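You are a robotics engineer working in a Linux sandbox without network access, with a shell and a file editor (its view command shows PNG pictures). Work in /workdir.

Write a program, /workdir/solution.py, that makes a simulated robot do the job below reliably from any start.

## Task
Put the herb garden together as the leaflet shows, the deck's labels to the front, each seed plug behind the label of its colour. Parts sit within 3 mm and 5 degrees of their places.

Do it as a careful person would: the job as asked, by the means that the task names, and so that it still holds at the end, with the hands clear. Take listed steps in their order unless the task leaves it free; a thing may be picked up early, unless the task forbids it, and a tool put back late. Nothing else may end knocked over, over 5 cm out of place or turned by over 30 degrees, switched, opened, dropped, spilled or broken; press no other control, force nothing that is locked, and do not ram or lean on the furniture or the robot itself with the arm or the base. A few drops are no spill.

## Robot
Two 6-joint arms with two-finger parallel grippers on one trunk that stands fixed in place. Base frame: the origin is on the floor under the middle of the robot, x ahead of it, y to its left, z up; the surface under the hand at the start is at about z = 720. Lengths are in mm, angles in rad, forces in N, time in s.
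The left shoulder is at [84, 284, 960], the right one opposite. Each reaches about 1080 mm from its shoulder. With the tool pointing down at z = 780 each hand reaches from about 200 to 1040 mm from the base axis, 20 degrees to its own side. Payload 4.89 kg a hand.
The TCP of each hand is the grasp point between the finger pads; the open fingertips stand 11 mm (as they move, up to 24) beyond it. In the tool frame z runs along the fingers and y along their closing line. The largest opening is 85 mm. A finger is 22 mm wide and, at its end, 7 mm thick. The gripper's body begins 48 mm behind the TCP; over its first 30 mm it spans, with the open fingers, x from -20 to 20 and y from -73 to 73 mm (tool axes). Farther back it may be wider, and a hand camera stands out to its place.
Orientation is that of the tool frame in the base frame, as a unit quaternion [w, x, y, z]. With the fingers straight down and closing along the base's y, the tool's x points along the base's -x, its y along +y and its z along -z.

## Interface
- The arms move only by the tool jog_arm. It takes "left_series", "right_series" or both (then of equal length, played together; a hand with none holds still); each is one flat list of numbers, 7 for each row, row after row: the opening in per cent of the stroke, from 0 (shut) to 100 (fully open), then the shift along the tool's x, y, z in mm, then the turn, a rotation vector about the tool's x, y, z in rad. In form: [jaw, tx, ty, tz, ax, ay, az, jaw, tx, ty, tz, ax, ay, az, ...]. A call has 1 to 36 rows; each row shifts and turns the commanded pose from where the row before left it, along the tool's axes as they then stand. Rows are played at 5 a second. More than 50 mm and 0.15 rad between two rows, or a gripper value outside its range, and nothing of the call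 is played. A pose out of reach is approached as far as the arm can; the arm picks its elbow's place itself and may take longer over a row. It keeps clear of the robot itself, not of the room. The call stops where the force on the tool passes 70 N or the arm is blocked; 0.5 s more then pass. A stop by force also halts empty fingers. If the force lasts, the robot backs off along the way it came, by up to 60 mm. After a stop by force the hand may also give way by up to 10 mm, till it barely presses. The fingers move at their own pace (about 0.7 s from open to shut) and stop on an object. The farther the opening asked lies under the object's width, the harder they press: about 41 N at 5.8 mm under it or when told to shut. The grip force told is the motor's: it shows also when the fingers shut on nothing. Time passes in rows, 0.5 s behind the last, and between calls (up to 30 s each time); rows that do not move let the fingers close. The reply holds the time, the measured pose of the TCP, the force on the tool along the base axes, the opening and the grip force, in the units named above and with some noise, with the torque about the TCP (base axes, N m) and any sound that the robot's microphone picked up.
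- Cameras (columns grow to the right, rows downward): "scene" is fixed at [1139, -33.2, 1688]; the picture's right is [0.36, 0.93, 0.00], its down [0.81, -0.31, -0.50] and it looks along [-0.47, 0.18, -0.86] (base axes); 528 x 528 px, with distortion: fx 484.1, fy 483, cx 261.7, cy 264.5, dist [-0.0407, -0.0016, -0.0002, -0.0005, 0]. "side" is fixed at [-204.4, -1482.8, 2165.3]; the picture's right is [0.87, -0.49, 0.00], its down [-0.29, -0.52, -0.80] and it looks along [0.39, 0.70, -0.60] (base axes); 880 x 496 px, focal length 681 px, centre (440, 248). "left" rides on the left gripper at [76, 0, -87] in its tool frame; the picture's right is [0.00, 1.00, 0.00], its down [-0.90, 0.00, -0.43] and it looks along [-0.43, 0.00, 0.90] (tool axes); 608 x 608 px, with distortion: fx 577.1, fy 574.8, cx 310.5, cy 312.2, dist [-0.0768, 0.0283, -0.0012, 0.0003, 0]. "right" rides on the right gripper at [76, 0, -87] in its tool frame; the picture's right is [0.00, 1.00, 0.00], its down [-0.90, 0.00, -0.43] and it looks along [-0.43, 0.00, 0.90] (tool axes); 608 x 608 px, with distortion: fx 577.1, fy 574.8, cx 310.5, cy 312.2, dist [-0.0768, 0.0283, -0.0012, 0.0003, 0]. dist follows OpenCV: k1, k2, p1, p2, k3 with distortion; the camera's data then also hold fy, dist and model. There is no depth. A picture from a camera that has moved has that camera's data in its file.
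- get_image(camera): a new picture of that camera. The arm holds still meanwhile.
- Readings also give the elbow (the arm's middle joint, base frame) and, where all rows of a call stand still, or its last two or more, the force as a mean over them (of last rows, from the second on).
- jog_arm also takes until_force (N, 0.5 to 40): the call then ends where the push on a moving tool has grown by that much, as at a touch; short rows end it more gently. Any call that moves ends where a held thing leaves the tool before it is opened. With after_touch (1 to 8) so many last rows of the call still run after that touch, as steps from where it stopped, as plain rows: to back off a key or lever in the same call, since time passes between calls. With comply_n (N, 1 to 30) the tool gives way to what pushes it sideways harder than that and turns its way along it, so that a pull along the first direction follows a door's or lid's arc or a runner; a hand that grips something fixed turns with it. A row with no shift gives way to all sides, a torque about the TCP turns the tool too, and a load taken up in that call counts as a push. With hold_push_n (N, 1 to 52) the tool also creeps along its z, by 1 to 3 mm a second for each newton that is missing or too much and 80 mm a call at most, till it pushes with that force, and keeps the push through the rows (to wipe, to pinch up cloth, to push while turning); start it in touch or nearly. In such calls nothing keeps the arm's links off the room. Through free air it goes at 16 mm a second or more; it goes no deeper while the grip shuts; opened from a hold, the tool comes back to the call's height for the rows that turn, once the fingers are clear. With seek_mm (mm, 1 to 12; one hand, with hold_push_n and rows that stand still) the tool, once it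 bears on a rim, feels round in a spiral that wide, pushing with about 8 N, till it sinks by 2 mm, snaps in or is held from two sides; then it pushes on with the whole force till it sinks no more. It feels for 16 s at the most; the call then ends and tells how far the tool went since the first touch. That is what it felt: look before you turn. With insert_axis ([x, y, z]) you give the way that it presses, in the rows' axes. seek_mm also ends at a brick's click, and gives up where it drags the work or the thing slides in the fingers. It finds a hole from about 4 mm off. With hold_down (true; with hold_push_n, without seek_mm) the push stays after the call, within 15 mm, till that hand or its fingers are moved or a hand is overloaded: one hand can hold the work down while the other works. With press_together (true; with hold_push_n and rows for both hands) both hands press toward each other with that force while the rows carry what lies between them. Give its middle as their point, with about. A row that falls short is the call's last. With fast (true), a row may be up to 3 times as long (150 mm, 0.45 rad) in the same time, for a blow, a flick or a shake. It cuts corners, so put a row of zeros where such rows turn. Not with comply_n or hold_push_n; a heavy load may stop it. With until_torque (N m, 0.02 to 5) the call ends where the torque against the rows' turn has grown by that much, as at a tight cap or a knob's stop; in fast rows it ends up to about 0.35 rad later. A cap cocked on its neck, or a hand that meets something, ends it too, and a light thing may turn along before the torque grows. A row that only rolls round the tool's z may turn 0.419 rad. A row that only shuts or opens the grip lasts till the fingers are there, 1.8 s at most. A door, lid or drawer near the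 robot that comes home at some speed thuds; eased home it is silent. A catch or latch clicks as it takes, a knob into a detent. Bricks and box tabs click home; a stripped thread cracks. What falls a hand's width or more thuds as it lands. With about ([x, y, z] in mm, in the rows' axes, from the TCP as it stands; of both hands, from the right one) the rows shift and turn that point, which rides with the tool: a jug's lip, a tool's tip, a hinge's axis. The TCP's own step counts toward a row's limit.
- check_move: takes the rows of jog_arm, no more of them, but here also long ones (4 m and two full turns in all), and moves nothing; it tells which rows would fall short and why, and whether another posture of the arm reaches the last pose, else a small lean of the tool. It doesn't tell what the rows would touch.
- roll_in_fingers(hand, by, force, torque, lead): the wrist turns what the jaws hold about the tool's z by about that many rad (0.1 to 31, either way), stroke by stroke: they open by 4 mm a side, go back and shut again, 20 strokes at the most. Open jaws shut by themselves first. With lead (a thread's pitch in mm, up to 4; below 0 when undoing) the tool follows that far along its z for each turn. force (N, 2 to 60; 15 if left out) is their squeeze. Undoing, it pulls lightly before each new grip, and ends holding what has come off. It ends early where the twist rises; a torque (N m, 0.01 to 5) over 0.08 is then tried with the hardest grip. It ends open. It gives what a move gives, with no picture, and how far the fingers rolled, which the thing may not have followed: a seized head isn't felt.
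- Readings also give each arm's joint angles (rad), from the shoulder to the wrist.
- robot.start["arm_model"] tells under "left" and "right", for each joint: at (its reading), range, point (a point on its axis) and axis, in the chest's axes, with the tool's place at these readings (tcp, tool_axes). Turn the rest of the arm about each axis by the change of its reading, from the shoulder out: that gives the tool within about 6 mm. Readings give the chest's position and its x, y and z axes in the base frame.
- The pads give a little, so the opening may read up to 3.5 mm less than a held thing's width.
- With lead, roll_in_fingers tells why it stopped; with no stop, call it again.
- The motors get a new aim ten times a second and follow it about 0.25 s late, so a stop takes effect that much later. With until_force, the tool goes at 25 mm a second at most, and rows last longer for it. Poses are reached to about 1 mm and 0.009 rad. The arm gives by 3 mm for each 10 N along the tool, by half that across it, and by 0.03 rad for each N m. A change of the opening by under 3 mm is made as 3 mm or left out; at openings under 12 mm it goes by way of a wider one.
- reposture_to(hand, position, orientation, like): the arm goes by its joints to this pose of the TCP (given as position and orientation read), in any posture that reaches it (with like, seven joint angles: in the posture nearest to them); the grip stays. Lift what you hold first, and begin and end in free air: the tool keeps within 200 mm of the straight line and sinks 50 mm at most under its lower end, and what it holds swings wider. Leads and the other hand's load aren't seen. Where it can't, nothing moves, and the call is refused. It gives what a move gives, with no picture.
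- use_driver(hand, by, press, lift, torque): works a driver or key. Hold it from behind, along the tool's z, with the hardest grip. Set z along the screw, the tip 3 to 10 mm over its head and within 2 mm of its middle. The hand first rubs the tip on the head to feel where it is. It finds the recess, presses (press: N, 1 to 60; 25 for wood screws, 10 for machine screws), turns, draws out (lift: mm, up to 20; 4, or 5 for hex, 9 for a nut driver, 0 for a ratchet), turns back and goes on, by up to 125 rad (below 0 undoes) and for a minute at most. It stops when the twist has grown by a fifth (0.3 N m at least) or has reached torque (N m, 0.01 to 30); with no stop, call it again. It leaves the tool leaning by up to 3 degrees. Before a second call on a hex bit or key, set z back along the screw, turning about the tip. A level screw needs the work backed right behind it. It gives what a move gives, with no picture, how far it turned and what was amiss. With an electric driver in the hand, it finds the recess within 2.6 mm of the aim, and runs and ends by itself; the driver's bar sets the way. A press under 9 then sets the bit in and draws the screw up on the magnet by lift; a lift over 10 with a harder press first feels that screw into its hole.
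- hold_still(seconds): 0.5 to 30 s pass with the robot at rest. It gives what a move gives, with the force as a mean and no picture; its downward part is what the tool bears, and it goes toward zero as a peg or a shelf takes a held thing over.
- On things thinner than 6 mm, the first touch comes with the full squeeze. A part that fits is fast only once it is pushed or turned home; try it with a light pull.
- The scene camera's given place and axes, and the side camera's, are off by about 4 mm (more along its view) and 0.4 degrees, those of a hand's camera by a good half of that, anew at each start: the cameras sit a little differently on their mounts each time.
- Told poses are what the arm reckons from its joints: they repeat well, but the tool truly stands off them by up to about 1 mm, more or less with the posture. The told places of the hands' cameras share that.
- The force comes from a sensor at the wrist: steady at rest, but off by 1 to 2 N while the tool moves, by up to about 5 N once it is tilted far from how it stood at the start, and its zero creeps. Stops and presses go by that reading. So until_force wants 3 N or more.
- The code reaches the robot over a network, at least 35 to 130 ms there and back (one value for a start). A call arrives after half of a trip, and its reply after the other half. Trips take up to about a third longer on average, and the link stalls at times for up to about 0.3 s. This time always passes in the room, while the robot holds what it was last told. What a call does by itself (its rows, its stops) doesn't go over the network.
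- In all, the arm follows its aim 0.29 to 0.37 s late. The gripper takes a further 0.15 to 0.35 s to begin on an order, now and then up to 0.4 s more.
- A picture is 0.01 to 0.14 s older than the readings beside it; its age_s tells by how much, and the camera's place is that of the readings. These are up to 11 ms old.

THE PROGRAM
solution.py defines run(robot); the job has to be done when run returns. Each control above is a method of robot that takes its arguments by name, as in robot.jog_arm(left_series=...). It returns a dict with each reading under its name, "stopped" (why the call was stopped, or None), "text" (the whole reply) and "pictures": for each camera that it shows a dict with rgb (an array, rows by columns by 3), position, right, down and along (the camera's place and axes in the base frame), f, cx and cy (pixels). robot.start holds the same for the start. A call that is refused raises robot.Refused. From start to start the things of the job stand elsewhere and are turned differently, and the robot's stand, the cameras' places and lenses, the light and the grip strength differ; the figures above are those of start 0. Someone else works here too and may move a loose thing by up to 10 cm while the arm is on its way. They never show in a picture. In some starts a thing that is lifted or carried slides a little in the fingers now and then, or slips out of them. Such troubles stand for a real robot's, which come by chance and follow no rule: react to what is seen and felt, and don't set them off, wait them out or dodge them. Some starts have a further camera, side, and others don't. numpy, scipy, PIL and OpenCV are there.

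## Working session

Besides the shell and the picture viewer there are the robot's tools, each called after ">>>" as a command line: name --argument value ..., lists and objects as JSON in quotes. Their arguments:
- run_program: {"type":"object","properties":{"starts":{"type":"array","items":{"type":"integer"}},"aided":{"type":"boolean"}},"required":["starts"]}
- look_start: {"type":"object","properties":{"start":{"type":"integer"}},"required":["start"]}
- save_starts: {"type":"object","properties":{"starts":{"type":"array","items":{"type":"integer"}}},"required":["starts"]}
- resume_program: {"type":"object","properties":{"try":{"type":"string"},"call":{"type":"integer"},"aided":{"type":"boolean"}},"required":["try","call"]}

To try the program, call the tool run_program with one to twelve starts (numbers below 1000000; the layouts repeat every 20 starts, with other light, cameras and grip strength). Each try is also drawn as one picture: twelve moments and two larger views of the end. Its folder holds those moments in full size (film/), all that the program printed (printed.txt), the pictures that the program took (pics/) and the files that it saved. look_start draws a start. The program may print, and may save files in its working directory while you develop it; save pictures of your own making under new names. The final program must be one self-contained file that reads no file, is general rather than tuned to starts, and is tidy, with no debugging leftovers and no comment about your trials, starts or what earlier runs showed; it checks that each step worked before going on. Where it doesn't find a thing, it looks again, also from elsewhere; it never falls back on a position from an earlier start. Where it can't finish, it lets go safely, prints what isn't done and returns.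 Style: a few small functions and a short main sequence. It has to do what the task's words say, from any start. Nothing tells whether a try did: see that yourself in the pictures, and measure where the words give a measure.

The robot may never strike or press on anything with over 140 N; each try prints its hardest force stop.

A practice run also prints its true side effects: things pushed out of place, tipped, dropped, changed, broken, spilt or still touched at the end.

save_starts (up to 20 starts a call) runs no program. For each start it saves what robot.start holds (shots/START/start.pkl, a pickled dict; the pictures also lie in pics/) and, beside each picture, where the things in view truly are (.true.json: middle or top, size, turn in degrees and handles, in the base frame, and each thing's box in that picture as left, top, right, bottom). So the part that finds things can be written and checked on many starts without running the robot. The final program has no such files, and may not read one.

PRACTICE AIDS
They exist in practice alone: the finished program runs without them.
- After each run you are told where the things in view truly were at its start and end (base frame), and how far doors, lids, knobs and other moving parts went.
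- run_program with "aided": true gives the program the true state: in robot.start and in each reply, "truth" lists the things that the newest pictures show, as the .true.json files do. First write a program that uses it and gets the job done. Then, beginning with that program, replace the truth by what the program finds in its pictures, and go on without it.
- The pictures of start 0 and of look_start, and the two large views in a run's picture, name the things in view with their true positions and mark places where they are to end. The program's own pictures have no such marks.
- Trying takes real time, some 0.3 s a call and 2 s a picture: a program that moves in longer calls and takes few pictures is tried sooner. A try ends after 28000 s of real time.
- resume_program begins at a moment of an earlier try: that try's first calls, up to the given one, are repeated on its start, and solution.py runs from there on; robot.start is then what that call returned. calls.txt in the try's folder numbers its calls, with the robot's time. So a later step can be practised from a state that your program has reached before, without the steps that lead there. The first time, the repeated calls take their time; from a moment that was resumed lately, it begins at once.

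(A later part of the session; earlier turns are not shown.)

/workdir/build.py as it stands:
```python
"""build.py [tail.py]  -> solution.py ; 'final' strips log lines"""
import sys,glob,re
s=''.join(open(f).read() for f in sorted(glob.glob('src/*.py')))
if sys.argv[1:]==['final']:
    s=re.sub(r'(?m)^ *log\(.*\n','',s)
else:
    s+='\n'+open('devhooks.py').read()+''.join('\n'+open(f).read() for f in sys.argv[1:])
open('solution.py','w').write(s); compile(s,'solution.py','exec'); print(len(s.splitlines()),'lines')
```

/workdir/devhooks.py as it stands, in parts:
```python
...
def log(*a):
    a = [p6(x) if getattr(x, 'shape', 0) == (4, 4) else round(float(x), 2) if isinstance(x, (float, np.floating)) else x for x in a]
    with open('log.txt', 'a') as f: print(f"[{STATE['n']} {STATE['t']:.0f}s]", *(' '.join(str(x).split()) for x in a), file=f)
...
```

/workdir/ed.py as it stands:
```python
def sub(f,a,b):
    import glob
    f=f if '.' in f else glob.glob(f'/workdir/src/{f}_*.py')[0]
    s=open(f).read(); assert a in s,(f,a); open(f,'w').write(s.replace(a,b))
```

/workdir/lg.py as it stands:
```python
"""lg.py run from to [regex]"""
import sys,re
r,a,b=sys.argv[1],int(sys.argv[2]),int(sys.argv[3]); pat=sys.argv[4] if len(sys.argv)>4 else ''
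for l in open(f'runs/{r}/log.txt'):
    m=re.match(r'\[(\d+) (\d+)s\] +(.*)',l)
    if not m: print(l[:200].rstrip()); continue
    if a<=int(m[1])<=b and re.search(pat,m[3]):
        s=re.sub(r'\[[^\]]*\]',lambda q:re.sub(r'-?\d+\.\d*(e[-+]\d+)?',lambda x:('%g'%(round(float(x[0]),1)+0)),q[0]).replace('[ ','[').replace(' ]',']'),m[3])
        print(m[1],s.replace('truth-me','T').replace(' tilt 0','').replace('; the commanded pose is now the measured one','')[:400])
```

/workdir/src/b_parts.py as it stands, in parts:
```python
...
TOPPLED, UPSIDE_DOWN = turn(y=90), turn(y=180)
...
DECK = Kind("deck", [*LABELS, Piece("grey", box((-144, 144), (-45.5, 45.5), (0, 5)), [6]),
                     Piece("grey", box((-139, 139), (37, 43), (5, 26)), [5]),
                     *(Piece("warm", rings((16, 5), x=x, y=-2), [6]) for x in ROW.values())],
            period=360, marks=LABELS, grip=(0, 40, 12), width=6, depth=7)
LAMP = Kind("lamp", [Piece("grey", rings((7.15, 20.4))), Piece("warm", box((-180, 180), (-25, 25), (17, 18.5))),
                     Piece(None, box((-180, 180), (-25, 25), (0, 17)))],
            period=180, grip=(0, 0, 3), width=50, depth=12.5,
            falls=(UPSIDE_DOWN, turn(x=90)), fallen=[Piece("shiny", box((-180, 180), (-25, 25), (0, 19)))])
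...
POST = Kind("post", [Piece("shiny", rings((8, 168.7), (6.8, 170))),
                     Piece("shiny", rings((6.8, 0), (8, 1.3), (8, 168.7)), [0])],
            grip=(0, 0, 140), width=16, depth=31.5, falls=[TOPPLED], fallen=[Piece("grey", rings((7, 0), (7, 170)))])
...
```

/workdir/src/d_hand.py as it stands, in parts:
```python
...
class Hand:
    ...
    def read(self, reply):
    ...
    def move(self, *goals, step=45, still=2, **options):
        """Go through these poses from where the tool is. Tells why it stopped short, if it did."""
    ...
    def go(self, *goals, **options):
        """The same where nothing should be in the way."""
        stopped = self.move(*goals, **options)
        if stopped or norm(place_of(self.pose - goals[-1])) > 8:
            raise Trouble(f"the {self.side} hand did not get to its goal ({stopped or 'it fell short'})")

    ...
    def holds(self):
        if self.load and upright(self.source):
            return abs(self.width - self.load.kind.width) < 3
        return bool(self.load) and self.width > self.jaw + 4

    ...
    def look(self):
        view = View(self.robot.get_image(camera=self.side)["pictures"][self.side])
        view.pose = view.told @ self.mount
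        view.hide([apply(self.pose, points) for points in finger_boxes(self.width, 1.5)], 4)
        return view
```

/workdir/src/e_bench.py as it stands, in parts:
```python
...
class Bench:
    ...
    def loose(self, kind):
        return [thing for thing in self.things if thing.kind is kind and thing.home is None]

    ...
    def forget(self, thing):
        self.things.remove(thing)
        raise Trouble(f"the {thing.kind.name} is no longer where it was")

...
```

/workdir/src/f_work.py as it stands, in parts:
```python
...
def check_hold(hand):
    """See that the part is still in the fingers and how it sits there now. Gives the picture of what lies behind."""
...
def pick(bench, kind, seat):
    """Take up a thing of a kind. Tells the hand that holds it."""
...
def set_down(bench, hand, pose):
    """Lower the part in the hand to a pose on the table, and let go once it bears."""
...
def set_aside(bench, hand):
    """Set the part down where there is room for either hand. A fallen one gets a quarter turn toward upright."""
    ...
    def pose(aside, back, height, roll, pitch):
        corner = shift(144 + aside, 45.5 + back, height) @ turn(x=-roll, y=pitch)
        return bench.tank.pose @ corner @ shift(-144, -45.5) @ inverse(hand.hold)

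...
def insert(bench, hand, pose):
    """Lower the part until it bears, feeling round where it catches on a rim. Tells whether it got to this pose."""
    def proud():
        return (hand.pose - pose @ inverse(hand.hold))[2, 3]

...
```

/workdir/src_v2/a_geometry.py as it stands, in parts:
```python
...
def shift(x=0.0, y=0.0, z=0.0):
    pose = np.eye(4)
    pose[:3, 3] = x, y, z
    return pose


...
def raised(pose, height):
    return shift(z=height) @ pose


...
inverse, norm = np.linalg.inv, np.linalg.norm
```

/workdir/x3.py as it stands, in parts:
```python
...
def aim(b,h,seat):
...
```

View /workdir/v/a.png

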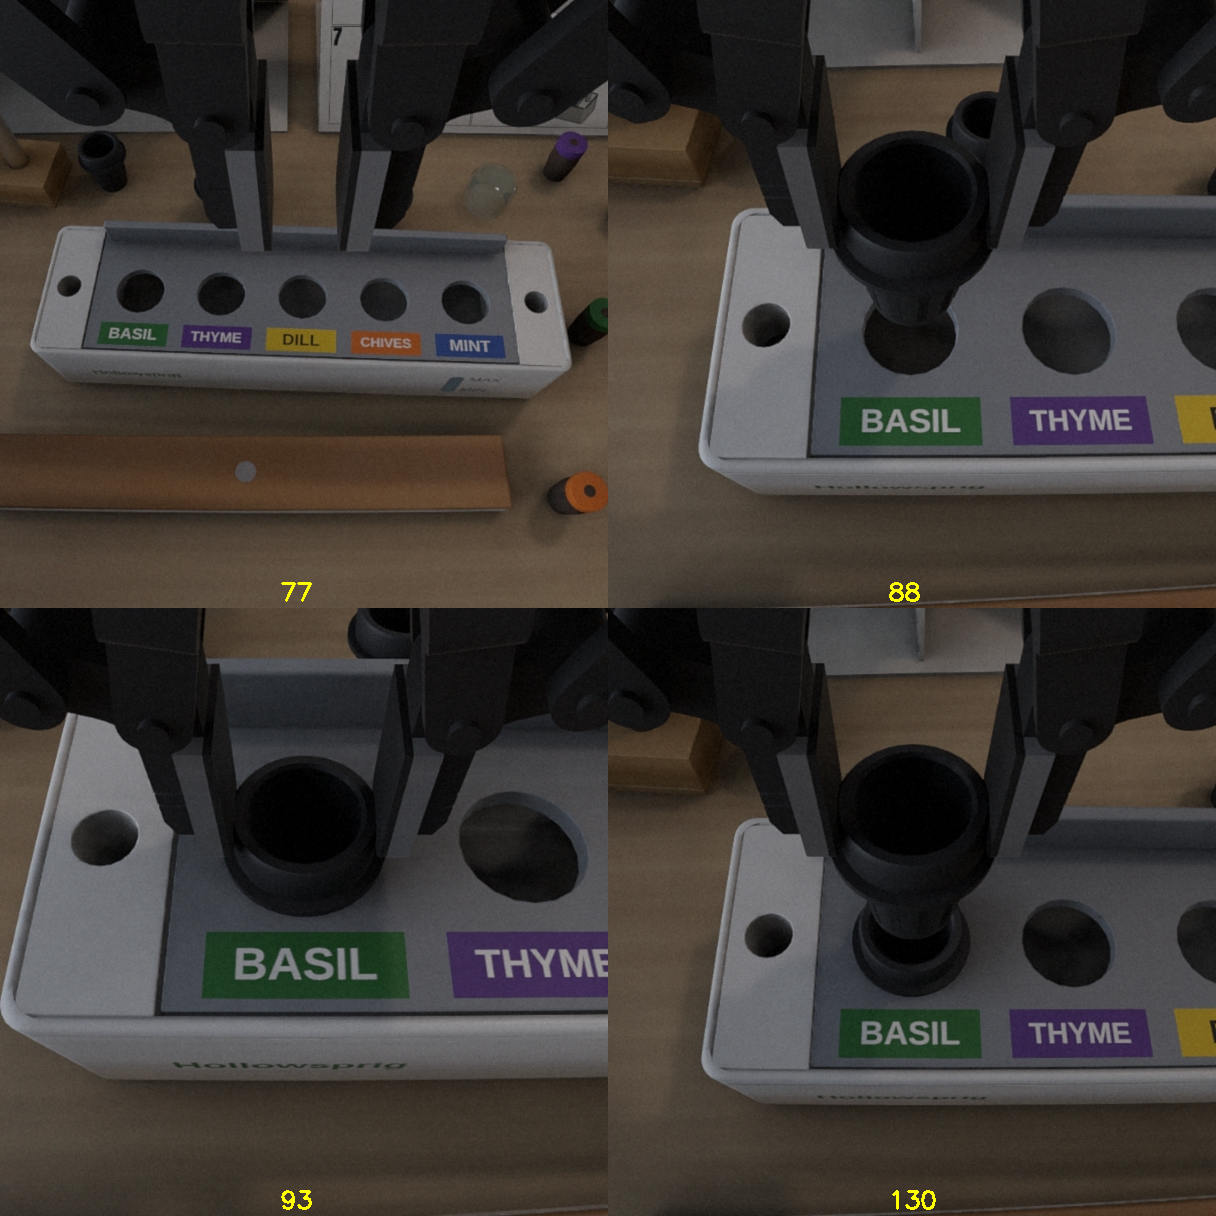

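```bash
cd /workdir && cat st.py; python3 st.py 023; python3 lg.py 023_start120 195 400 'TROUBLE|PICK|detect (tank|pot|deck)|EXAM' | cut -c1-160
```

```text
"""st.py prefixes: insert heights / after values / seeks by kind"""
import sys,glob,re,collections,numpy as np
R=collections.defaultdict(list)
for d in sum((glob.glob(f'runs/{p}*') for p in sys.argv[1:]),[]):
    for l in open(d+'/log.txt'):
        m=re.search(r'PICK (?:\w+ )?(deck|pot|plug|dome|post|lamp).*\[([^\]]*)\]\s*$',l)
        if m: k=m[1]; p=abs(round(float(m[2].split()[1])))
        m=re.search(r'insert True \[(.*)\]',l)
        if m: R[k,'insert'].append(float(m[1].split()[2]))
        m=re.search(r'after (-?[\d.]+)\s*$',l)
        if m: R[k,'after%d'%p].append(float(m[1]))
        m=re.search(r'after (\[.*?\] [\d.]+)',l)
        if m and len(m[1].split())>6: v=np.array(m[1].replace('[','').replace(']','').split(),float); R[k,'aftz'].append(v[2]); R[k,'aftxy'].append(np.hypot(*v[:2])); R[k,'tilt'].append(np.hypot(*v[3:5])); R[k,'score'].append(10*v[6])
for k in sorted(R): a=np.sort(R[k]); print(*k,len(a),'min %.1f med %.1f'%(a[0],np.median(a)),'top',a[-6:].round(1))
deck aftxy 12 min 0.7 med 0.8 top [0.8 0.8 0.9 0.9 1.  1. ]
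deck aftz 12 min -1.4 med -0.5 top [-0.5 -0.4 -0.4 -0.3  0.   0.4]
deck insert 12 min -0.6 med 0.4 top [0.5 0.6 0.6 0.7 1.2 1.5]
deck score 12 min 9.9 med 10.0 top [10. 10. 10. 10. 10. 10.]
deck tilt 12 min 0.3 med 0.8 top [0.8 0.8 0.8 0.9 1.  1. ]
dome after0 52 min -1.9 med -1.0 top [-0.5 -0.4 -0.4 -0.4 -0.2  0. ]
dome after15 3 min -2.6 med -1.8 top [-2.6 -1.8 -1.4]
dome insert 59 min -5.3 med -0.3 top [0.3 0.3 0.3 0.3 0.4 0.7]
lamp aftxy 11 min 0.3 med 1.0 top [1.  1.1 1.2 1.4 1.6 2.1]
lamp aftz 11 min -0.9 med -0.6 top [-0.6 -0.5 -0.2 -0.   0.1  0.8]
lamp insert 12 min -0.7 med 0.4 top [0.4 0.4 0.8 1.4 1.9 8.2]
lamp score 11 min 9.4 med 9.8 top [ 9.8  9.9  9.9 10.  10.  10. ]
lamp tilt 11 min 0.7 med 1.0 top [1.  1.  1.1 1.1 1.1 1.2]
plug after0 54 min -0.7 med 0.0 top [0.4 0.4 0.5 0.6 0.7 0.8]
plug after15 1 min 0.9 med 0.9 top [0.9]
plug insert 55 min -2.0 med -0.6 top [-0.1  0.   0.   0.3  0.5  1. ]
post after0 18 min 0.8 med 1.2 top [1.3 1.4 1.6 1.8 1.8 1.9]
post after15 4 min 0.3 med 0.4 top [0.3 0.3 0.6 1.5]
post insert 22 min -0.2 med 0.5 top [0.8 0.8 1.2 1.2 1.9 2.3]
pot after0 55 min 0.1 med 0.5 top [1.2 1.2 1.2 1.2 1.3 1.4]
pot insert 64 min -1.0 med -0.1 top [32.9 33.2 33.2 34.3 35.  37.9]
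195 TROUBLE the pot has not found its seat
224 detect tank [1] [1]
224 detect pot [1 0.9 0.9 0.7] [1 1 1 1]
230 detect pot [0.7] [1]
230 EXAMINE pot 2 [-0.2 -0.2 0] [0 0 1] T [1.3 1.1 0.4]
230 PICK pot left [792.8 246.9 720] [0 0 1] 0.08 [0 0 0]
235 TROUBLE the fingers have missed the pot
259 detect tank [0.9] [1]
259 detect pot [1 0.9 0.9 0.7 0.6] [1 1 1 1 0.2]
265 detect pot [0.7] [1]
265 EXAMINE pot 2 [-0.2 0 0] [0 0 1] T [1.2 0.3 0.4]
265 PICK pot left [792.8 246.8 720] [0 0 1] 0.08 [0 0 0]
270 TROUBLE the fingers have missed the pot
294 detect tank [0.9] [1]
294 detect pot [1 0.9 0.9 0.7 0.7] [1 1 1 1 0.2]
300 detect pot [0.7] [1]
300 EXAMINE pot 2 [-0.3 0 0] [0 0 1] T [1.1 0.3 0.4]
300 PICK pot left [792.9 246.7 720] [0 0 1] 0.08 [0 0 0]
305 TROUBLE the fingers have missed the pot
329 detect tank [0.9] [1]
329 detect pot [1 0.9 0.9 0.7 0.6] [1 1 1 1 0.2]
335 detect pot [0.7] [1]
335 EXAMINE pot 2 [-0.3 -0.1 0] [0 0 1] T [1.2 0.3 0.4]
335 PICK pot left [792.8 246.7 720] [0 0 1] 0.08 [0 0 0]
340 TROUBLE the fingers have missed the pot
```

```bash
cd /workdir && python3 lg.py 023_start122 300 640 'TROUBLE|PICK|detect (dome)|EXAM|insert|SEEK|after|ASIDE|hold|CAUGHT' | cut -c1-150 | head -90
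```

```text
303 hold [-0.4 -0.3 0.9 0 0 0] 1.0 24.3 T [-1.3 0.4 1]
305 hold [-0.4 0 0.1 0 0 0] 1.0 24.3 T [-1.2 1.3 1.2] tilt 1
309 insert True [0.3 0.1 -0.9] 24.3
314 after -0.35
316 PICK dome right [614.1 -344.9 720] [0 0 1] 0.08 [0 0 0]
323 hold [0.3 -0.6 0.1 0 0 0] 0.99 41.6 T [3.9 -100.4 -60.3]
325 hold [0 -0.5 0.4 0 0 0] 0.59 41.6 T [-167.1 -396.6 -129.7]
330 insert True [0.6 0.1 -0.7] 41.6
335 after -1.03
337 PICK dome right [426.1 -382.1 720] [0 0 1] 0.08 [0 0 0]
344 hold [0 -1.2 0.1 0 0 0] 0.98 41.3 T [0.3 1 0.4]
346 hold [0 0.8 -0.6 0 0 0] 0.83 41.3 T [-0.4 1.2 -0.2]
352 insert True [0.1 -0.8 0.1] 41.3
357 after -1.44
359 PICK dome right [618.7 -446.9 720] [0 0 1] 0.08 [0 0 0]
366 hold [0.4 -1.1 0.4 0 0 0] 0.94 41.3 T [-0.1 1.2 0.1]
367 TROUBLE the right hand did not get to its goal (stopped in row 8 (right hand): the held thing left the tool)
390 detect dome [1 1 0.9 0.6 0.7] [1 1 0 1 0]
393 PICK dome right [460.5 -561.6 720] [0 0 1] 0.08 [0 0 0]
400 hold [0.1 -0.5 0 0 0 0] 0.98 42.1 T [-0.9 0.8 -0.4]
402 hold [-0.3 1.1 -0.2 0 0 0] 0.79 42.1 T [-0.4 0.5 0.4]
406 insert True [0.2 0.5 -0.2] 42.1
411 after -1.85
413 PICK dome right [327.1 -319.1 720] [0 0 1] 3.83 [0 -15 0]
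420 hold [0.6 -1.1 0.6 0 0 0] 0.98 42.4 T [-0.3 1 0.1]
422 hold [-1.4 1.3 7.9 0 0 0] 0.71 42.4 T [0.1 0.3 8.9]
427 insert False [0.2 -0.9 -8] 42.4
427 CAUGHT dome
429 hold [0.3 -0.1 -0.1 0 0 0] 0.7 42.4 T [0.6 0.5 8.6]
433 insert False [0.3 0 -6] 42.4
433 CAUGHT dome
435 hold [0.1 0.1 -0.3 0 0 0] 0.66 42.4 T [0.6 0.4 8.2]
440 insert False [0 -0.5 -6.6] 42.4
440 CAUGHT dome
442 hold [0 0.2 -0.5 0 0 0] 0.67 42.4 T [0.6 0.7 7.8] tilt 1
448 insert False [0.2 -0.9 -6] 42.4
448 CAUGHT dome
450 hold [-0.1 0.2 -0.2 0 0 0] 0.75 42.4 T [0.1 0.8 8.7] tilt 1
454 insert False [0.2 -0.2 -6.7] 42.4
454 CAUGHT dome
456 hold [0 -0.1 -0.1 0 0 0] 0.69 42.4 T [-0.1 0.4 8]
462 insert False [-0.2 -0.6 -7.4] 42.4
462 CAUGHT dome
464 hold [0.1 -0.1 -0.2 0 0 0] 0.69 42.4 T [0.2 0.7 7.7]
470 insert False [-0.1 -0.6 -6.3] 42.4
470 CAUGHT dome
472 hold [0.1 -0.1 -0.3 0 0 0] 0.66 42.4 T [0.4 0.9 8.2]
476 insert False [0.1 0.2 -7.3] 42.4
476 CAUGHT dome
476 TROUBLE the dome has not found its seat
485 PICK dome right [327.7 -318.9 720] [0 0 1] 3.83 [0 -15 0]
492 hold [0 -0.5 0.1 0 0 0] 0.97 42.4 T [-0.8 0.8 0.9]
494 hold [0.4 0.7 -0.8 0 0 0] 0.71 42.4 T [0 0.7 -0.1]
498 insert True [-0.5 0.2 0.3] 42.4
503 after -2.64
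509 detect dome [0.9] [0]
509 EXAMINE dome 3 [0.6 -0.9 0] [-0.8 -0.6 0] T [-0.7 0.9 1.1] tilt 90
509 PICK dome right [582.2 71.5 739.9] [-0.8 -0.6 0] 33.74 [4.7 0 14]
515 hold [-0.5 -2.5 -1.4 0 0 0] 0.93 49.7 T [-1.6 0.3 -0.3] tilt 91
515 ASIDE dome [424.3 230 739.9] [0 0 13.9] [-0.9 -0.5 0] 66.3
527 detect dome [0.9] [0]
527 EXAMINE dome 3 [-1.2 3.1 0] [-0.8 -0.6 0] T [-1.4 -0.9 0.1] tilt 90
527 PICK dome left [423.1 233.1 739.9] [-0.8 -0.6 0] 0.56 [33.6 40 0]
533 hold [-1 0.6 -1.4 0 0 0] 0.92 40.8 T [0.2 -1.5 -0.8] tilt 90
533 ASIDE dome [375.1 256.7 720.1] [0 -49.6 0] [0 0 1] 67.87
540 PICK dome left [384.3 256.1 720.1] [0 0 1] 0.08 [0 0 0]
547 hold [-0.4 1.4 0 0 0 0] 0.98 40.8 T [0.2 -1 0.4]
549 hold [0 0 0.5 0 0 0] 0.6 40.8 T [0.3 -1.4 5.8]
553 insert True [-0.2 -0.5 -5.1] 40.8
553 CAUGHT dome
555 hold [0.2 -0.2 0.6 0 0 0] 0.58 40.8 T [0.5 -0.5 5.6]
559 insert False [-0.2 -0.1 -5.4] 40.8
559 CAUGHT dome
561 hold [-0.3 -1.1 0.7 0 0 0] 0.45 40.8 T [0.1 0 5.6] tilt 1
567 insert True [-0.5 0.6 -5.1] 40.8
567 CAUGHT dome
569 hold [-0.3 -0.4 0.6 0 0 0] 0.57 40.8 T [-0.1 -1 5.6]
573 insert False [-0.3 -0.2 -5.3] 40.8
573 CAUGHT dome
575 hold [0.1 0 -0.2 0 0 0] 0.57 40.8 T [0.5 -0.5 4.6] tilt 1
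579 insert True [0 -0.7 -5.3] 40.8
579 CAUGHT dome
581 hold [-0.2 -0.4 0.8 0 0 0] 0.59 40.8 T [0.4 -1.1 5.7]
586 insert False [0.1 0.1 -5.2] 40.8
586 CAUGHT dome
588 hold [0.2 -0.1 0.6 0 0 0] 0.55 40.8 T [0.2 -0.9 5.7]
592 insert True [0.2 0.5 -4.9] 40.8
592 CAUGHT dome
594 hold [0.3 -0.5 0.1 0 0 0] 0.57 40.8 T [0.8 0.1 5.5]
600 insert False [0.8 -0.6 -5.3] 40.8
```

```bash
cd /workdir && python3 - <<'E'
from ed import sub
sub('b','grip=(0, 0, 14), width=42, depth=23','grip=(0, 0, 14), width=42, depth=12')
sub('f','''    """Lower the part until it bears, feeling round where it catches on a rim. Tells whether it got to this pose."""''',
'''    """Lower the part until it bears, feeling round where it catches on a rim. Tells whether it has gone in.

    A round part may have slid in the fingers unseen, so any height will do at which it is surely past the rim.
    """''')
sub('f','''    bears = hand.move(raised(hand.pose, -proud() - 7), step=2.5, until_force=5)
''','''    low, high = (-4, 2.6) if kind.period else (-20, 0.6 * kind.depth)
    bears = hand.move(raised(hand.pose, low - 3 - proud()), step=2.5, until_force=5)
''')
sub('f','''    if proud() > 2.2:
        check_hold(hand)
    if proud() > 2.2 and kind not in (DECK, POST):''','''    if proud() > high:
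        check_hold(hand)
    if proud() > high and kind not in (DECK, POST):''')
sub('f','''    return bears and hand.holds() and -4 < proud() < (3 if kind.period else 5.5)''','''    return bears and low < proud() < high''')
sub('f','''    """Fit the part in the hand and let go. If it does not sit, have another go, a post each time a little aside."""''',
'''    """Fit the part in the hand and let go. If it does not sit, have another go, a post each time a little aside.

    A part that slips out right over its seat is checked like one that was let go there.
    """''')
sub('f','''        aim(bench, hand, seat)
        if not insert(bench, hand, bench.tank.pose @ shift(*aside * (kind is POST)) @ seat):
            log("CAUGHT", kind.name)
            continue
''','''        try:
            aim(bench, hand, seat)
            if not insert(bench, hand, bench.tank.pose @ shift(*aside * (kind is POST)) @ seat) and hand.holds():
                log("CAUGHT", kind.name)
                continue
        except Trouble:
            if hand.holds() or norm((thing.pose - bench.tank.pose @ seat)[:2, 3]) > 10:
                raise
''')
E
for r in 122 133 128; do echo == $r; n=$(grep -n 'TROUBLE the left hand did' runs/023_start$r/log.txt | head -1 | sed 's/.*\[\([0-9]*\) [0-9]*s\].*/\1/'); python3 lg.py 023_start$r $((n-12)) $((n+75)) 'TROUBLE|PICK|EXAM|insert|SEEK|after|ASIDE|hold|CAUGHT|room|detect (lamp|deck|tank)' | cut -c1-130 | head -24; done
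```

```text
== 122
673 after 1.23
675 PICK lamp left [316.8 -8.6 720] [0 0 1] 1.43 [-90.8 0 0]
682 hold [-0.7 -0.4 0 0 -0.2 0.1] 1.0 50.0 
683 TROUBLE the left hand did not get to its goal (stopped in row 5 (left hand): the held thing left the tool)
707 detect tank [0.6] [1]
707 detect lamp [1 0.6] [1 1]
709 PICK lamp left [344.5 18.4 720] [0 0 1] 1.3 [-82.9 0 0]
716 hold [-0.8 0.1 -0.1 0 -0.2 -0.4] 0.99 50.0 
718 hold [-0.5 0.1 0.5 0 0.4 0] 1.0 50.0 
720 hold [0 -0.1 0.4 0 0 0] 0.99 50.0 
723 hold [-0.1 0 -0.2 0 0 0.1] 1.0 50.0 
727 insert True [0.5 -0.2 -0.7] 50.0
731 after [0.8 -1.4 -0.8 -0.8 0.3 -0.2] 0.98 
== 133
469 after 1.92
471 PICK lamp left [313.2 35.7 720] [0 0 1] 1.34 [-85.5 0 0]
478 hold [0.5 0.4 0.1 -0.1 -0.2 0.1] 1.0 49.9 
479 TROUBLE the left hand did not get to its goal (stopped in row 5 (left hand): the held thing left the tool)
503 detect tank [] []
503 detect lamp [1] [1]
505 PICK lamp left [339.2 50.3 720] [0 0 1] 1.23 [-78.7 0 0]
512 hold [0.2 0 -0.2 0 -0.1 -0.1] 1.0 49.9 
514 hold [0.1 0 0.3 0 0 0] 1.0 49.9 
516 hold [0.1 -0.3 -0.3 0 0 0] 1.0 49.9 
519 hold [0 0.1 0 0 -0.2 0.1] 1.0 49.9 
522 insert True [-0.1 0 0.8] 49.9
526 after [-0.1 -1 -0.5 -1 0.4 -0.3] 0.99 
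== 128
99 after 0.13
101 PICK pot left [631 224.7 720] [0 0 1] 0.08 [0 0 0]
107 TROUBLE the left hand did not get to its goal (stopped in row 5 (left hand): the held thing left the tool)
131 detect tank [1] [1]
131 detect lamp [1] [1]
133 PICK pot left [652.2 300.6 720] [0 0 1] 0.08 [0 0 0]
140 hold [0.2 0.1 -0.3 0 0 0] 1.0 33.9 T [0.7 0 0]
142 hold [0.2 -0.1 0.1 0 0 0] 0.81 33.9 T [-0.2 -0.5 0.2]
146 insert True [-0.1 0.1 -0.2] 33.9
151 after 0.23
153 PICK pot left [789.2 -11.9 720] [0 0 1] 0.08 [0 0 0]
160 hold [0.2 1 -0.2 0 0 0] 0.99 34.3 T [0.3 -0.8 0.7]
162 hold [0 -0.3 0.1 0 0 0] 0.81 34.3 T [0.3 -0.6 0.7] tilt 1
166 insert True [0.2 -0.4 0.1] 34.3
171 after 0.21
173 PICK pot left [437.6 259.7 720] [0 0 1] 0.08 [0 0 0]
180 hold [0.2 1 0 0 0 0] 1.0 33.9 T [-0.3 -0.6 0.3]
182 hold [0.3 -0.4 0.1 0 0 0] 0.72 33.9 T [-0.1 0.2 0]
```

```bash
cd /workdir && for d in runs/01[6-9]* runs/02*; do grep -A3 'PICK lamp' $d/log.txt 2>/dev/null | grep -v see | head -3 | tr '\n' ' ' | python3 -c "
import sys,re
s=sys.stdin.read()
m=re.search(r'PICK lamp (\w+) (\[.*?\]).*?(\[[^\]]*\]) \[\d+ \d+s\]',s)
if m: print('$d'[5:],m[1],m[2],m[3],'SLIP' if 'TROUBLE' in s else '')"; done | cut -c1-120; sed -n 476,481p runs/023_start133/calls_full.txt | cut -c1-500;  sed -n 680,684p runs/023_start122/calls_full.txt | cut -c1-500
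```

```text
016_start0 left [547.63 217.31 720. ] [-89.87 0. 0. ] 
016_start3 left [567.03 -41.93 720. ] [-93.35 0. 0. ] 
016_start6 left [490.33 27.04 720. ] [-89.99 0. 0. ] SLIP
017_start1 left [519.29 123.37 720. ] [-91.38 0. 0. ] 
017_start12 left [467.07 126.83 720. ] [-83.66 0. 0. ] 
017_start2 left [315.91 -8.68 720. ] [-91.16 0. 0. ] 
017_start5 left [435.68 102.65 720. ] [-89.57 0. 0. ] 
017_start7 left [358.53 16.03 720. ] [76.33 0. 0. ] 
019_start10 left [558.83 176.48 720. ] [-90. 0. 0.] 
019_start11 left [405.77 15.32 720. ] [-89.21 0. 0. ] 
019_start8 right [489.23 -42.22 720. ] [78.42 0. 0. ] 
019_start9 left [620.46 -35.68 720. ] [84.29 0. 0. ] 
020_start1 left [520.05 122.93 720. ] [-91.98 0. 0. ] 
020_start14 left [478.59 96.72 720. ] [-90.14 0. 0. ] 
020_start15 left [327.48 -13.87 720. ] [72.09 0. 0. ] 
020_start16 left [457.14 19.18 720. ] [-89.41 0. 0. ] 
020_start18 left [542.41 135.18 720. ] [-91.72 0. 0. ] 
020_start7 right [359.36 15.88 720. ] [76.24 0. 0. ] 
022_start100 left [549.31 216.94 720. ] [-89.85 0. 0. ] SLIP
022_start102 left [316.84 -9.31 720. ] [-90.85 0. 0. ] 
022_start103 left [569.47 -42.86 720. ] [-93.46 0. 0. ] 
022_start105 left [447.04 76.43 720. ] [-89.81 0. 0. ] 
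022_start109 left [621.13 -36.2 720. ] [84.36 0. 0. ] 
022_start112 left [467.53 128.02 720. ] [-83.44 0. -0. ] 
022_start114 left [479.54 97.77 720. ] [-90.08 0. 0. ] 
022_start13 left [312.91 37.53 720. ] [-85.54 0. 0. ] SLIP
022_start17 left [574.46 -32.83 720. ] [-93.32 0. 0. ] 
023_start121 left [518.83 122.67 720. ] [-92.03 0. 0. ] 
023_start122 left [316.76 -8.57 720. ] [-90.83 0. 0. ] SLIP
023_start123 left [569.08 -41.02 720. ] [-93.41 0. 0. ] 
023_start124 left [574.17 21.24 720. ] [-89.35 0. 0. ] 
023_start126 left [492.47 26.67 720. ] [-89.99 0. 0. ] 
023_start127 left [358.75 18.51 720. ] [76.22 0. 0. ] 
023_start128 right [491.45 -43.5 720. ] [78.28 0. 0. ] 
023_start131 left [406.46 15.71 720. ] [-89.69 0. 0. ] 
023_start133 left [313.18 35.69 720. ] [-85.48 0. 0. ] SLIP
023_start137 left [555.96 -31.72 720. ] [-93.3 0. 0. ] 
023_start138 left [541.6 133.9 720. ] [-91.74 0. 0. ] 
476 jog_arm {'left_series': 3} None | clock: 842.8 ; position: [313.3, 36.1, 743.6] ; wrist_force: [0.7, 0.6, 0.3] ; mean force: [0.52, 0.67, 0.45] ; torque: [-0.12, 0.1, -0.03] ; width: 49.9 ; grasp_force: 26.1
477 jog_arm {'left_series': 6} None | clock: 844.7 ; position: [312.9, 36.1, 803.6] ; wrist_force: [1.1, 0.4, -2.5] ; mean force: [0.88, 0.82, -2.08] ; torque: [-0.05, 0.17, 0.01] ; width: 49.9 ; grasp_force: 26.2
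478 get_image {'camera': 'left'} None | 
479 jog_arm {'left_series': 12} stopped in row 5 (left hand): the held thing left the tool; the commanded pose is now the measured one | clock: 846.4 ; position: [368.9, 97.7, 893.0] ; wrist_force: [1.3, 0.4, -0.3] ; torque: [-0.06, 0.22, 0.0] ; width: 40.0 ; grasp_force: 0.0 ; stopped in row 5 (left hand): the held thing left the tool; the commanded pose is now the measured one
480 jog_arm {'left_series': 3} None | clock: 848.1 ; position: [369.1, 98.0, 893.0] ; wrist_force: [0.5, 0.4, -0.1] ; mean force: [0.64, 0.26, -0.12] ; torque: [-0.06, 0.1, 0.01] ; width: 49.3 ; grasp_force: 0.1
481 jog_arm {'left_series': 5} None | clock: 849.9 ; position: [369.0, 98.0, 973.3] ; wrist_force: [0.7, 0.9, -0.4] ; mean force: [0.47, 0.92, 0.09] ; torque: [-0.12, 0.13, -0.01] ; width: 49.3 ; grasp_force: 0.0
680 jog_arm {'left_series': 3} None | clock: 1240.2 ; position: [316.4, -8.0, 744.4] ; wrist_force: [-1.2, -0.9, 0.8] ; mean force: [-0.52, -0.66, 0.76] ; torque: [0.16, -0.15, -0.02] ; width: 50.0 ; grasp_force: 25.4
681 jog_arm {'left_series': 6} None | clock: 1242.1 ; position: [316.8, -7.8, 804.0] ; wrist_force: [-0.2, -0.5, -2.1] ; mean force: [-0.31, -0.49, -1.78] ; torque: [0.08, -0.02, -0.01] ; width: 50.0 ; grasp_force: 25.7
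682 get_image {'camera': 'left'} None | 
683 jog_arm {'left_series': 11} stopped in row 5 (left hand): the held thing left the tool; the commanded pose is now the measured one | clock: 1244.0 ; position: [373.1, 50.4, 932.4] ; wrist_force: [-0.2, -0.6, 0.3] ; torque: [0.11, 0.0, -0.02] ; width: 40.0 ; grasp_force: 0.1 ; stopped in row 5 (left hand): the held thing left the tool; the commanded pose is now the measured one
684 jog_arm {'left_series': 3} None | clock: 1245.7 ; position: [373.3, 50.3, 932.1] ; wrist_force: [-0.4, -0.6, 0.2] ; mean force: [-0.39, -0.49, 0.11] ; torque: [0.1, -0.06, -0.01] ; width: 49.1 ; grasp_force: 0.0
```

```bash
cd /workdir && for d in runs/01[6-9]* runs/02*; do python3 - "$d" <<'E'
import sys,re
d=sys.argv[1]; out=[]; k=''; i=0
try: L=open(d+'/log.txt').read().splitlines(); C=open(d+'/calls_full.txt').read().splitlines()
except: sys.exit()
picks=[(int(m[1]),m[2]) for l in L for m in [re.match(r'\[(\d+) \d+s\] PICK (\w+)',l)] if m]
for c in C:
    if 'left the tool' in c:
        n=int(c.split()[0]); p=[(j,x) for j,x in enumerate(picks) if x[0]<n][-1]
        out.append(f"{p[1][1]}#{p[0]} +{n-p[1][0]} {re.search(r'row (\d+)',c)[0]}/{re.search(r'series.: (\d+)',c)[1]} {re.search(r'position: (\[.*?\])',c)[1]}")
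if out: print(d[5:],'L%d'%(int(d.split('start')[1])%20),out)
E
done
```

```text
016_start6 L6 ['lamp#20 +8 row 5/6 [491.3, 25.6, 804.1]']
017_start4 L4 ['dome#13 +10 row 13/22 [694.2, -117.1, 874.4]']
019_start11 L11 ['deck#0 +6 row 5/6 [562.3, 526.5, 815.9]', 'deck#1 +20 row 23/23 [561.2, 523.9, 797.6]']
020_start19 L19 ['dome#15 +8 row 8/13 [717.1, -21.1, 879.4]']
020_start2 L2 ['deck#0 +6 row 4/6 [514.0, 395.5, 812.3]', 'yellow#14 +6 row 6/6 [617.0, -16.4, 808.4]']
022_start100 L0 ['lamp#3 +6 row 5/6 [549.8, 217.3, 803.5]']
022_start13 L13 ['lamp#3 +8 row 8/12 [441.4, 177.1, 1005.3]']
023_start120 L0 ['pot#1 +15 row 3/3 [680.3, 294.1, 826.9]']
023_start122 L2 ['dome#14 +8 row 8/14 [540.4, -196.1, 875.2]', 'lamp#24 +8 row 5/11 [373.1, 50.4, 932.4]']
023_start128 L8 ['pot#2 +6 row 5/6 [630.9, 223.9, 844.9]']
023_start133 L13 ['lamp#19 +8 row 5/12 [368.9, 97.7, 893.0]']
```

```bash
cd /workdir; grep -n 'SNAP post' runs/023_start133/log.txt runs/023_start121/log.txt; cat > x8.py <<'E'
RESUME=('023_start133',469)
_assemble=assemble; FLIP=[]
def assemble(b,kind,seat):
    global examine
    if kind is LAMP and not FLIP:
        FLIP.append(1); t=b.loose(LAMP)[0]
        h=pick(b,kind,seat); set_down(b,h,h.source)
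        t.pose=t.pose@shift(z=LAMP.height)@UPSIDE_DOWN
        ex,examine=examine,lambda *a:None
        ch=globals()['check_hold']; globals()['check_hold']=lambda h:h.look()
        try:
            for _ in range(2):
                set_aside(b,pick(b,kind,seat))
        finally:
            examine=ex; globals()['check_hold']=ch
        b.forget(t)
    return _assemble(b,kind,seat)
E
python3 build.py x8.py; grep -n '' runs/023_start133/calls.txt | sed -n 467,472p | cut -c1-150
```

```text
runs/023_start133/log.txt:243:[447 793s] SNAP post
runs/023_start133/log.txt:254:[469 830s] SNAP post
runs/023_start121/log.txt:223:[414 738s] SNAP post
runs/023_start121/log.txt:234:[436 775s] SNAP post
1250 lines
467:467 825.6 s jog_arm
468:468 828.0 s jog_arm
469:469 829.5 s jog_arm
470:470 834.2 s jog_arm
471:471 834.3 s get_image
472:472 837.1 s jog_arm
```

>>> resume_program --try "023_start133" --call 469 --aided true

```text
start 133: the program ran to its end; ended at 1163 s after 163 calls; force stops 1, the hardest at 70 N; side effects: none; picture: runs/024_start133/film.png
truly, at the start (base frame, mm): herb garden tank middle [535.0, 77.0, 755.0], turned -90.0 degrees; planting deck middle [566.0, 496.0, 733.0], turned -2.0 degrees; net pot middle [673.0, 158.0, 745.0], turned -32.0 degrees; green seed plug middle [397.0, -49.0, 742.0], turned 87.0 degrees; grow dome middle [454.0, -338.0, 736.0], turned 140.0 degrees; net pot middle [466.0, 385.0, 745.0], turned -154.0 degrees; purple seed plug middle [622.0, -156.0, 742.0], turned 33.0 degrees; grow dome middle [594.0, -403.0, 736.0], turned -120.0 degrees; net pot middle [371.0, 262.0, 745.0], turned 150.0 degrees; yellow seed plug middle [547.0, -148.0, 742.0], turned -61.0 degrees; grow dome middle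 [362.0, -205.0, 736.0], turned -123.0 degrees; net pot middle [442.0, 179.0, 745.0], turned -38.0 degrees; orange seed plug middle [470.0, -206.0, 742.0], turned -86.0 degrees; grow dome middle [436.0, -480.0, 736.0], turned -53.0 degrees; net pot middle [459.0, 611.0, 745.0], turned 57.0 degrees; blue seed plug middle [397.0, -113.0, 742.0], turned -66.0 degrees
truly, at the end (base frame, mm): herb garden tank middle [536.0, 76.0, 755.0], turned -90.0 degrees; planting deck middle [536.0, 76.0, 796.0], turned -90.0 degrees; net pot middle [534.0, 131.0, 778.0], turned 8.0 degrees; green seed plug middle [534.0, 188.0, 793.0], turned 87.0 degrees; grow dome middle [534.0, 75.0, 808.0], turned 99.0 degrees; net pot middle [534.0, 20.0, 778.0], turned -113.0 degrees; purple seed plug middle [534.0, 131.0, 793.0], turned 33.0 degrees; grow dome middle [534.0, 20.0, 808.0], turned -80.0 degrees; net pot middle [534.0, 75.0, 778.0], turned 110.0 degrees; yellow seed plug middle [533.0, 76.0, 793.0], turned 7.0 degrees; grow dome middle [535.0, 131.0, 808.0], turned -163.0 degrees; net pot middle [534.0, 188.0, 778.0], turned -39.0 degrees; orange seed plug middle [534.0, 20.0, 793.0], turned -86.0 degrees; grow dome middle [534.0, -35.0, 808.0], turned -12.0 degrees; net pot middle [534.0, -36.0, 778.0], turned 17.0 degrees; blue seed plug middle [534.0, -37.0, 793.0], turned -65.0 degrees
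Trouble: the left hand did not get to its goal (it fell short)
Trouble: the left hand did not get to its goal (it fell short)
Trouble: the left hand did not get to its goal (stopped in row 13 (left hand): the force on the tool passed its limit at 70 N (the readings are from after the stop); the commanded pose is now the measured one)
Trouble: there is no room to take the lamp
Trouble: the left hand did not get to its goal (stopped in row 9 (left hand): the arm was blocked (forearm on something outside); the commanded pose is now the measured one)
Trouble: there is no room to take the lamp
Not fitted: lamp
```

```bash
cd /workdir; python3 lg.py 024_start133 469 700 'TROUBLE|PICK|EXAM|insert|SEEK|after|ASIDE|hold|CAUGHT|room|detect (lamp)' | cut -c1-170 | head -50; grep -v get_image runs/024_start133/calls_full.txt | sed -n 12,30p | cut -c1-260
```

```text
471 PICK lamp left [313.1 35.8 720] [0 0 1] 1.34 [-85.5 0 0]
478 hold [0.2 0 -0.1 0.1 -0.3 0.3] 1.0 49.9 
483 PICK lamp left [313.1 35.8 740.4] [0 0 -1] 1.42 [-85.5 40 0]
489 ASIDE lamp [420.2 3.4 900] [0 -50 0] [-1 0 0] 66.31
494 PICK lamp left [420.2 3.4 900] [-1 0 0] 0.0 [0 40 0]
500 ASIDE lamp [445 -206.6 720.7] [0 -49.8 0] [0 0 1] 76.38
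501 TROUBLE the left hand did not get to its goal (it fell short)
514 detect lamp [0.9] [0]
514 EXAMINE lamp 3 [-0.3 -0.9 0] [-1 0 0] 
514 PICK lamp left [419.9 2.5 900] [-1 0 0] 0.0 [-0.1 40 0]
520 hold [0 -1.6 3.4 0.1 0.1 -0.1] 0.2 49.9 
520 ASIDE lamp [445 -206.6 720.4] [0 -49.9 0] [0 0 1] 76.38
521 TROUBLE the left hand did not get to its goal (it fell short)
550 detect lamp [0.8 0.8 0.8] [0 0 0]
552 detect lamp [0.6 0.6] [-1 0]
552 EXAMINE lamp 1 [-62.9 32.5 -4.6] [0 0 -1] 
552 PICK lamp left [469.8 697.4 740.4] [0 0 -1] 0.0 [0 40 0]
553 TROUBLE the left hand did not get to its goal (stopped in row 13 (left hand): the force on the tool passed its limit at 70 N (the readings are from after the stop))
577 detect lamp [0.7 0.7 0.6] [0 0 0]
579 detect lamp [0.6 0.6] [0 0]
579 EXAMINE lamp 1 [3.1 0.2 0] [1 0.1 0] 
579 TROUBLE there is no room to take the lamp
601 detect lamp [0.7 0.6 0.6] [0 0 0]
601 make room lamp [-24.8 -24.8 0] None
603 detect lamp [0.7 0.6 0.6] [-1 0 -1]
603 EXAMINE lamp 1 [-66.2 14.9 -4.6] [0 0 -1] 
603 PICK lamp left [520.8 697.5 740.4] [0 0 -1] 11.16 [179.9 -50 0]
604 TROUBLE the left hand did not get to its goal (stopped in row 9 (left hand): the arm was blocked (forearm on something outside))
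628 detect lamp [0.7 0.7 0.7] [0 0 0]
630 detect lamp [0.6 0.6 0.6] [0 0 0]
630 EXAMINE lamp 1 [3 0.3 0] [-1 -0.1 0] 
630 TROUBLE there is no room to take the lamp
484 jog_arm {'left_series': 10} None | clock: 858.4 ; position: [313.0, 39.7, 783.3] ; wrist_force: [2.1, 1.0, 2.3] ; mean force: [2.26, 0.81, 2.25] ; torque: [0.15, 0.29, -0.18] ; width: 64.3 ; grasp_force: 0.3
485 jog_arm {'left_series': 3, 'until_force': 8} None | clock: 860.5 ; position: [312.6, 39.8, 759.1] ; wrist_force: [1.7, 1.6, 2.6] ; mean force: [1.99, 1.31, 2.69] ; torque: [0.12, 0.25, -0.16] ; width: 64.3 ; grasp_force: 0.1
486 jog_arm {'left_series': 3, 'until_force': 8} None | clock: 862.2 ; position: [312.9, 39.8, 744.0] ; wrist_force: [1.9, 1.1, 2.6] ; mean force: [1.88, 0.93, 2.5] ; torque: [0.16, 0.26, -0.17] ; width: 64.3 ; grasp_force: 0.1
487 jog_arm {'left_series': 3} None | clock: 863.9 ; position: [312.9, 39.9, 744.0] ; wrist_force: [1.1, 2.7, 4.5] ; mean force: [1.89, 1.13, 3.0] ; torque: [-0.02, 0.14, -0.17] ; width: 49.9 ; grasp_force: 27.6
488 jog_arm {'left_series': 6} None | clock: 865.8 ; position: [312.7, 39.5, 804.1] ; wrist_force: [1.5, 1.2, -0.9] ; mean force: [1.38, 1.45, -0.65] ; torque: [0.02, 0.22, -0.18] ; width: 49.9 ; grasp_force: 27.4
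490 jog_arm {'left_series': 32} None | clock: 873.9 ; position: [424.7, 2.8, 948.3] ; wrist_force: [2.4, 0.7, -1.5] ; mean force: [2.31, 0.68, -2.36] ; torque: [-0.09, 0.07, 0.16] ; width: 49.9 ; grasp_force: 28.0
491 jog_arm {'left_series': 3, 'until_force': 8} None | clock: 875.4 ; position: [423.2, 3.5, 939.2] ; wrist_force: [2.1, 0.8, -1.5] ; mean force: [2.21, 0.93, -1.62] ; torque: [-0.11, 0.04, 0.18] ; width: 49.9 ; grasp_force: 27.8
492 jog_arm {'left_series': 16, 'until_force': 5} stopped in row 15 (left hand): the force on the tool changed by as much as was asked; the commanded pose now lies on the row's line, as far along as the tool got | clock: 879.0 ; position: [423.8, 4.1, 903.0] ;
493 jog_arm {'left_series': 3} None | clock: 880.6 ; position: [423.8, 4.1, 903.0] ; wrist_force: [3.0, 1.1, 0.6] ; mean force: [2.63, 1.18, 0.5] ; torque: [-0.13, 0.18, 0.2] ; width: 59.5 ; grasp_force: 0.0
494 jog_arm {'left_series': 5} None | clock: 882.3 ; position: [423.8, 4.0, 982.7] ; wrist_force: [2.6, 0.8, -0.4] ; mean force: [1.93, 1.04, 0.1] ; torque: [-0.12, 0.27, 0.14] ; width: 59.5 ; grasp_force: 0.0
495 jog_arm {'left_series': 23} None | clock: 887.7 ; position: [411.0, 3.3, 948.7] ; wrist_force: [-0.3, 1.2, 1.2] ; mean force: [-0.16, 1.35, 1.17] ; torque: [-0.12, 0.18, -0.11] ; width: 64.6 ; grasp_force: 0.0
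496 jog_arm {'left_series': 3, 'until_force': 8} None | clock: 889.9 ; position: [409.9, 2.9, 922.9] ; wrist_force: [0.1, 2.0, 1.4] ; mean force: [-0.43, 1.46, 1.42] ; torque: [-0.21, 0.23, -0.19] ; width: 64.6 ; grasp_force: 0.1
497 jog_arm {'left_series': 3, 'until_force': 8} None | clock: 891.6 ; position: [410.5, 3.7, 908.3] ; wrist_force: [-0.4, 1.3, 2.2] ; mean force: [-0.32, 1.1, 2.1] ; torque: [-0.12, 0.25, -0.12] ; width: 64.6 ; grasp_force: 0.0
498 jog_arm {'left_series': 3} None | clock: 893.3 ; position: [410.5, 3.8, 908.4] ; wrist_force: [-0.7, 0.9, 1.9] ; mean force: [-0.45, 1.25, 2.09] ; torque: [-0.06, 0.18, -0.06] ; width: 49.9 ; grasp_force: 28.2
499 jog_arm {'left_series': 6} None | clock: 895.2 ; position: [410.9, 3.9, 968.7] ; wrist_force: [-1.2, 1.5, -0.9] ; mean force: [-0.87, 1.34, -1.04] ; torque: [-0.16, 0.08, -0.16] ; width: 49.9 ; grasp_force: 28.4
501 jog_arm {'left_series': 27} None | clock: 899.7 ; position: [447.5, -175.3, 1134.7] ; wrist_force: [1.6, 0.9, -2.1] ; torque: [-0.14, 0.1, 0.14] ; width: 49.9 ; grasp_force: 28.2
502 jog_arm {'left_series': 17} None | clock: 904.0 ; position: [409.7, 3.0, 952.8] ; wrist_force: [-0.8, 1.7, -0.8] ; mean force: [-0.6, 1.31, -1.2] ; torque: [-0.15, 0.14, -0.14] ; width: 49.9 ; grasp_force: 28.1
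503 jog_arm {'left_series': 3, 'until_force': 8} None | clock: 905.5 ; position: [410.7, 3.5, 943.5] ; wrist_force: [-1.2, 1.4, -0.8] ; mean force: [-1.07, 0.99, -0.57] ; torque: [-0.14, 0.07, -0.12] ; width: 49.9 ; grasp_force: 27.5
504 jog_arm {'left_series': 16, 'until_force': 5} stopped in row 15 (left hand): the force on the tool changed by as much as was asked; the commanded pose now lies on the row's line, as far along as the tool got | clock: 909.1 ; position: [410.7, 3.4, 908.3] ;
```

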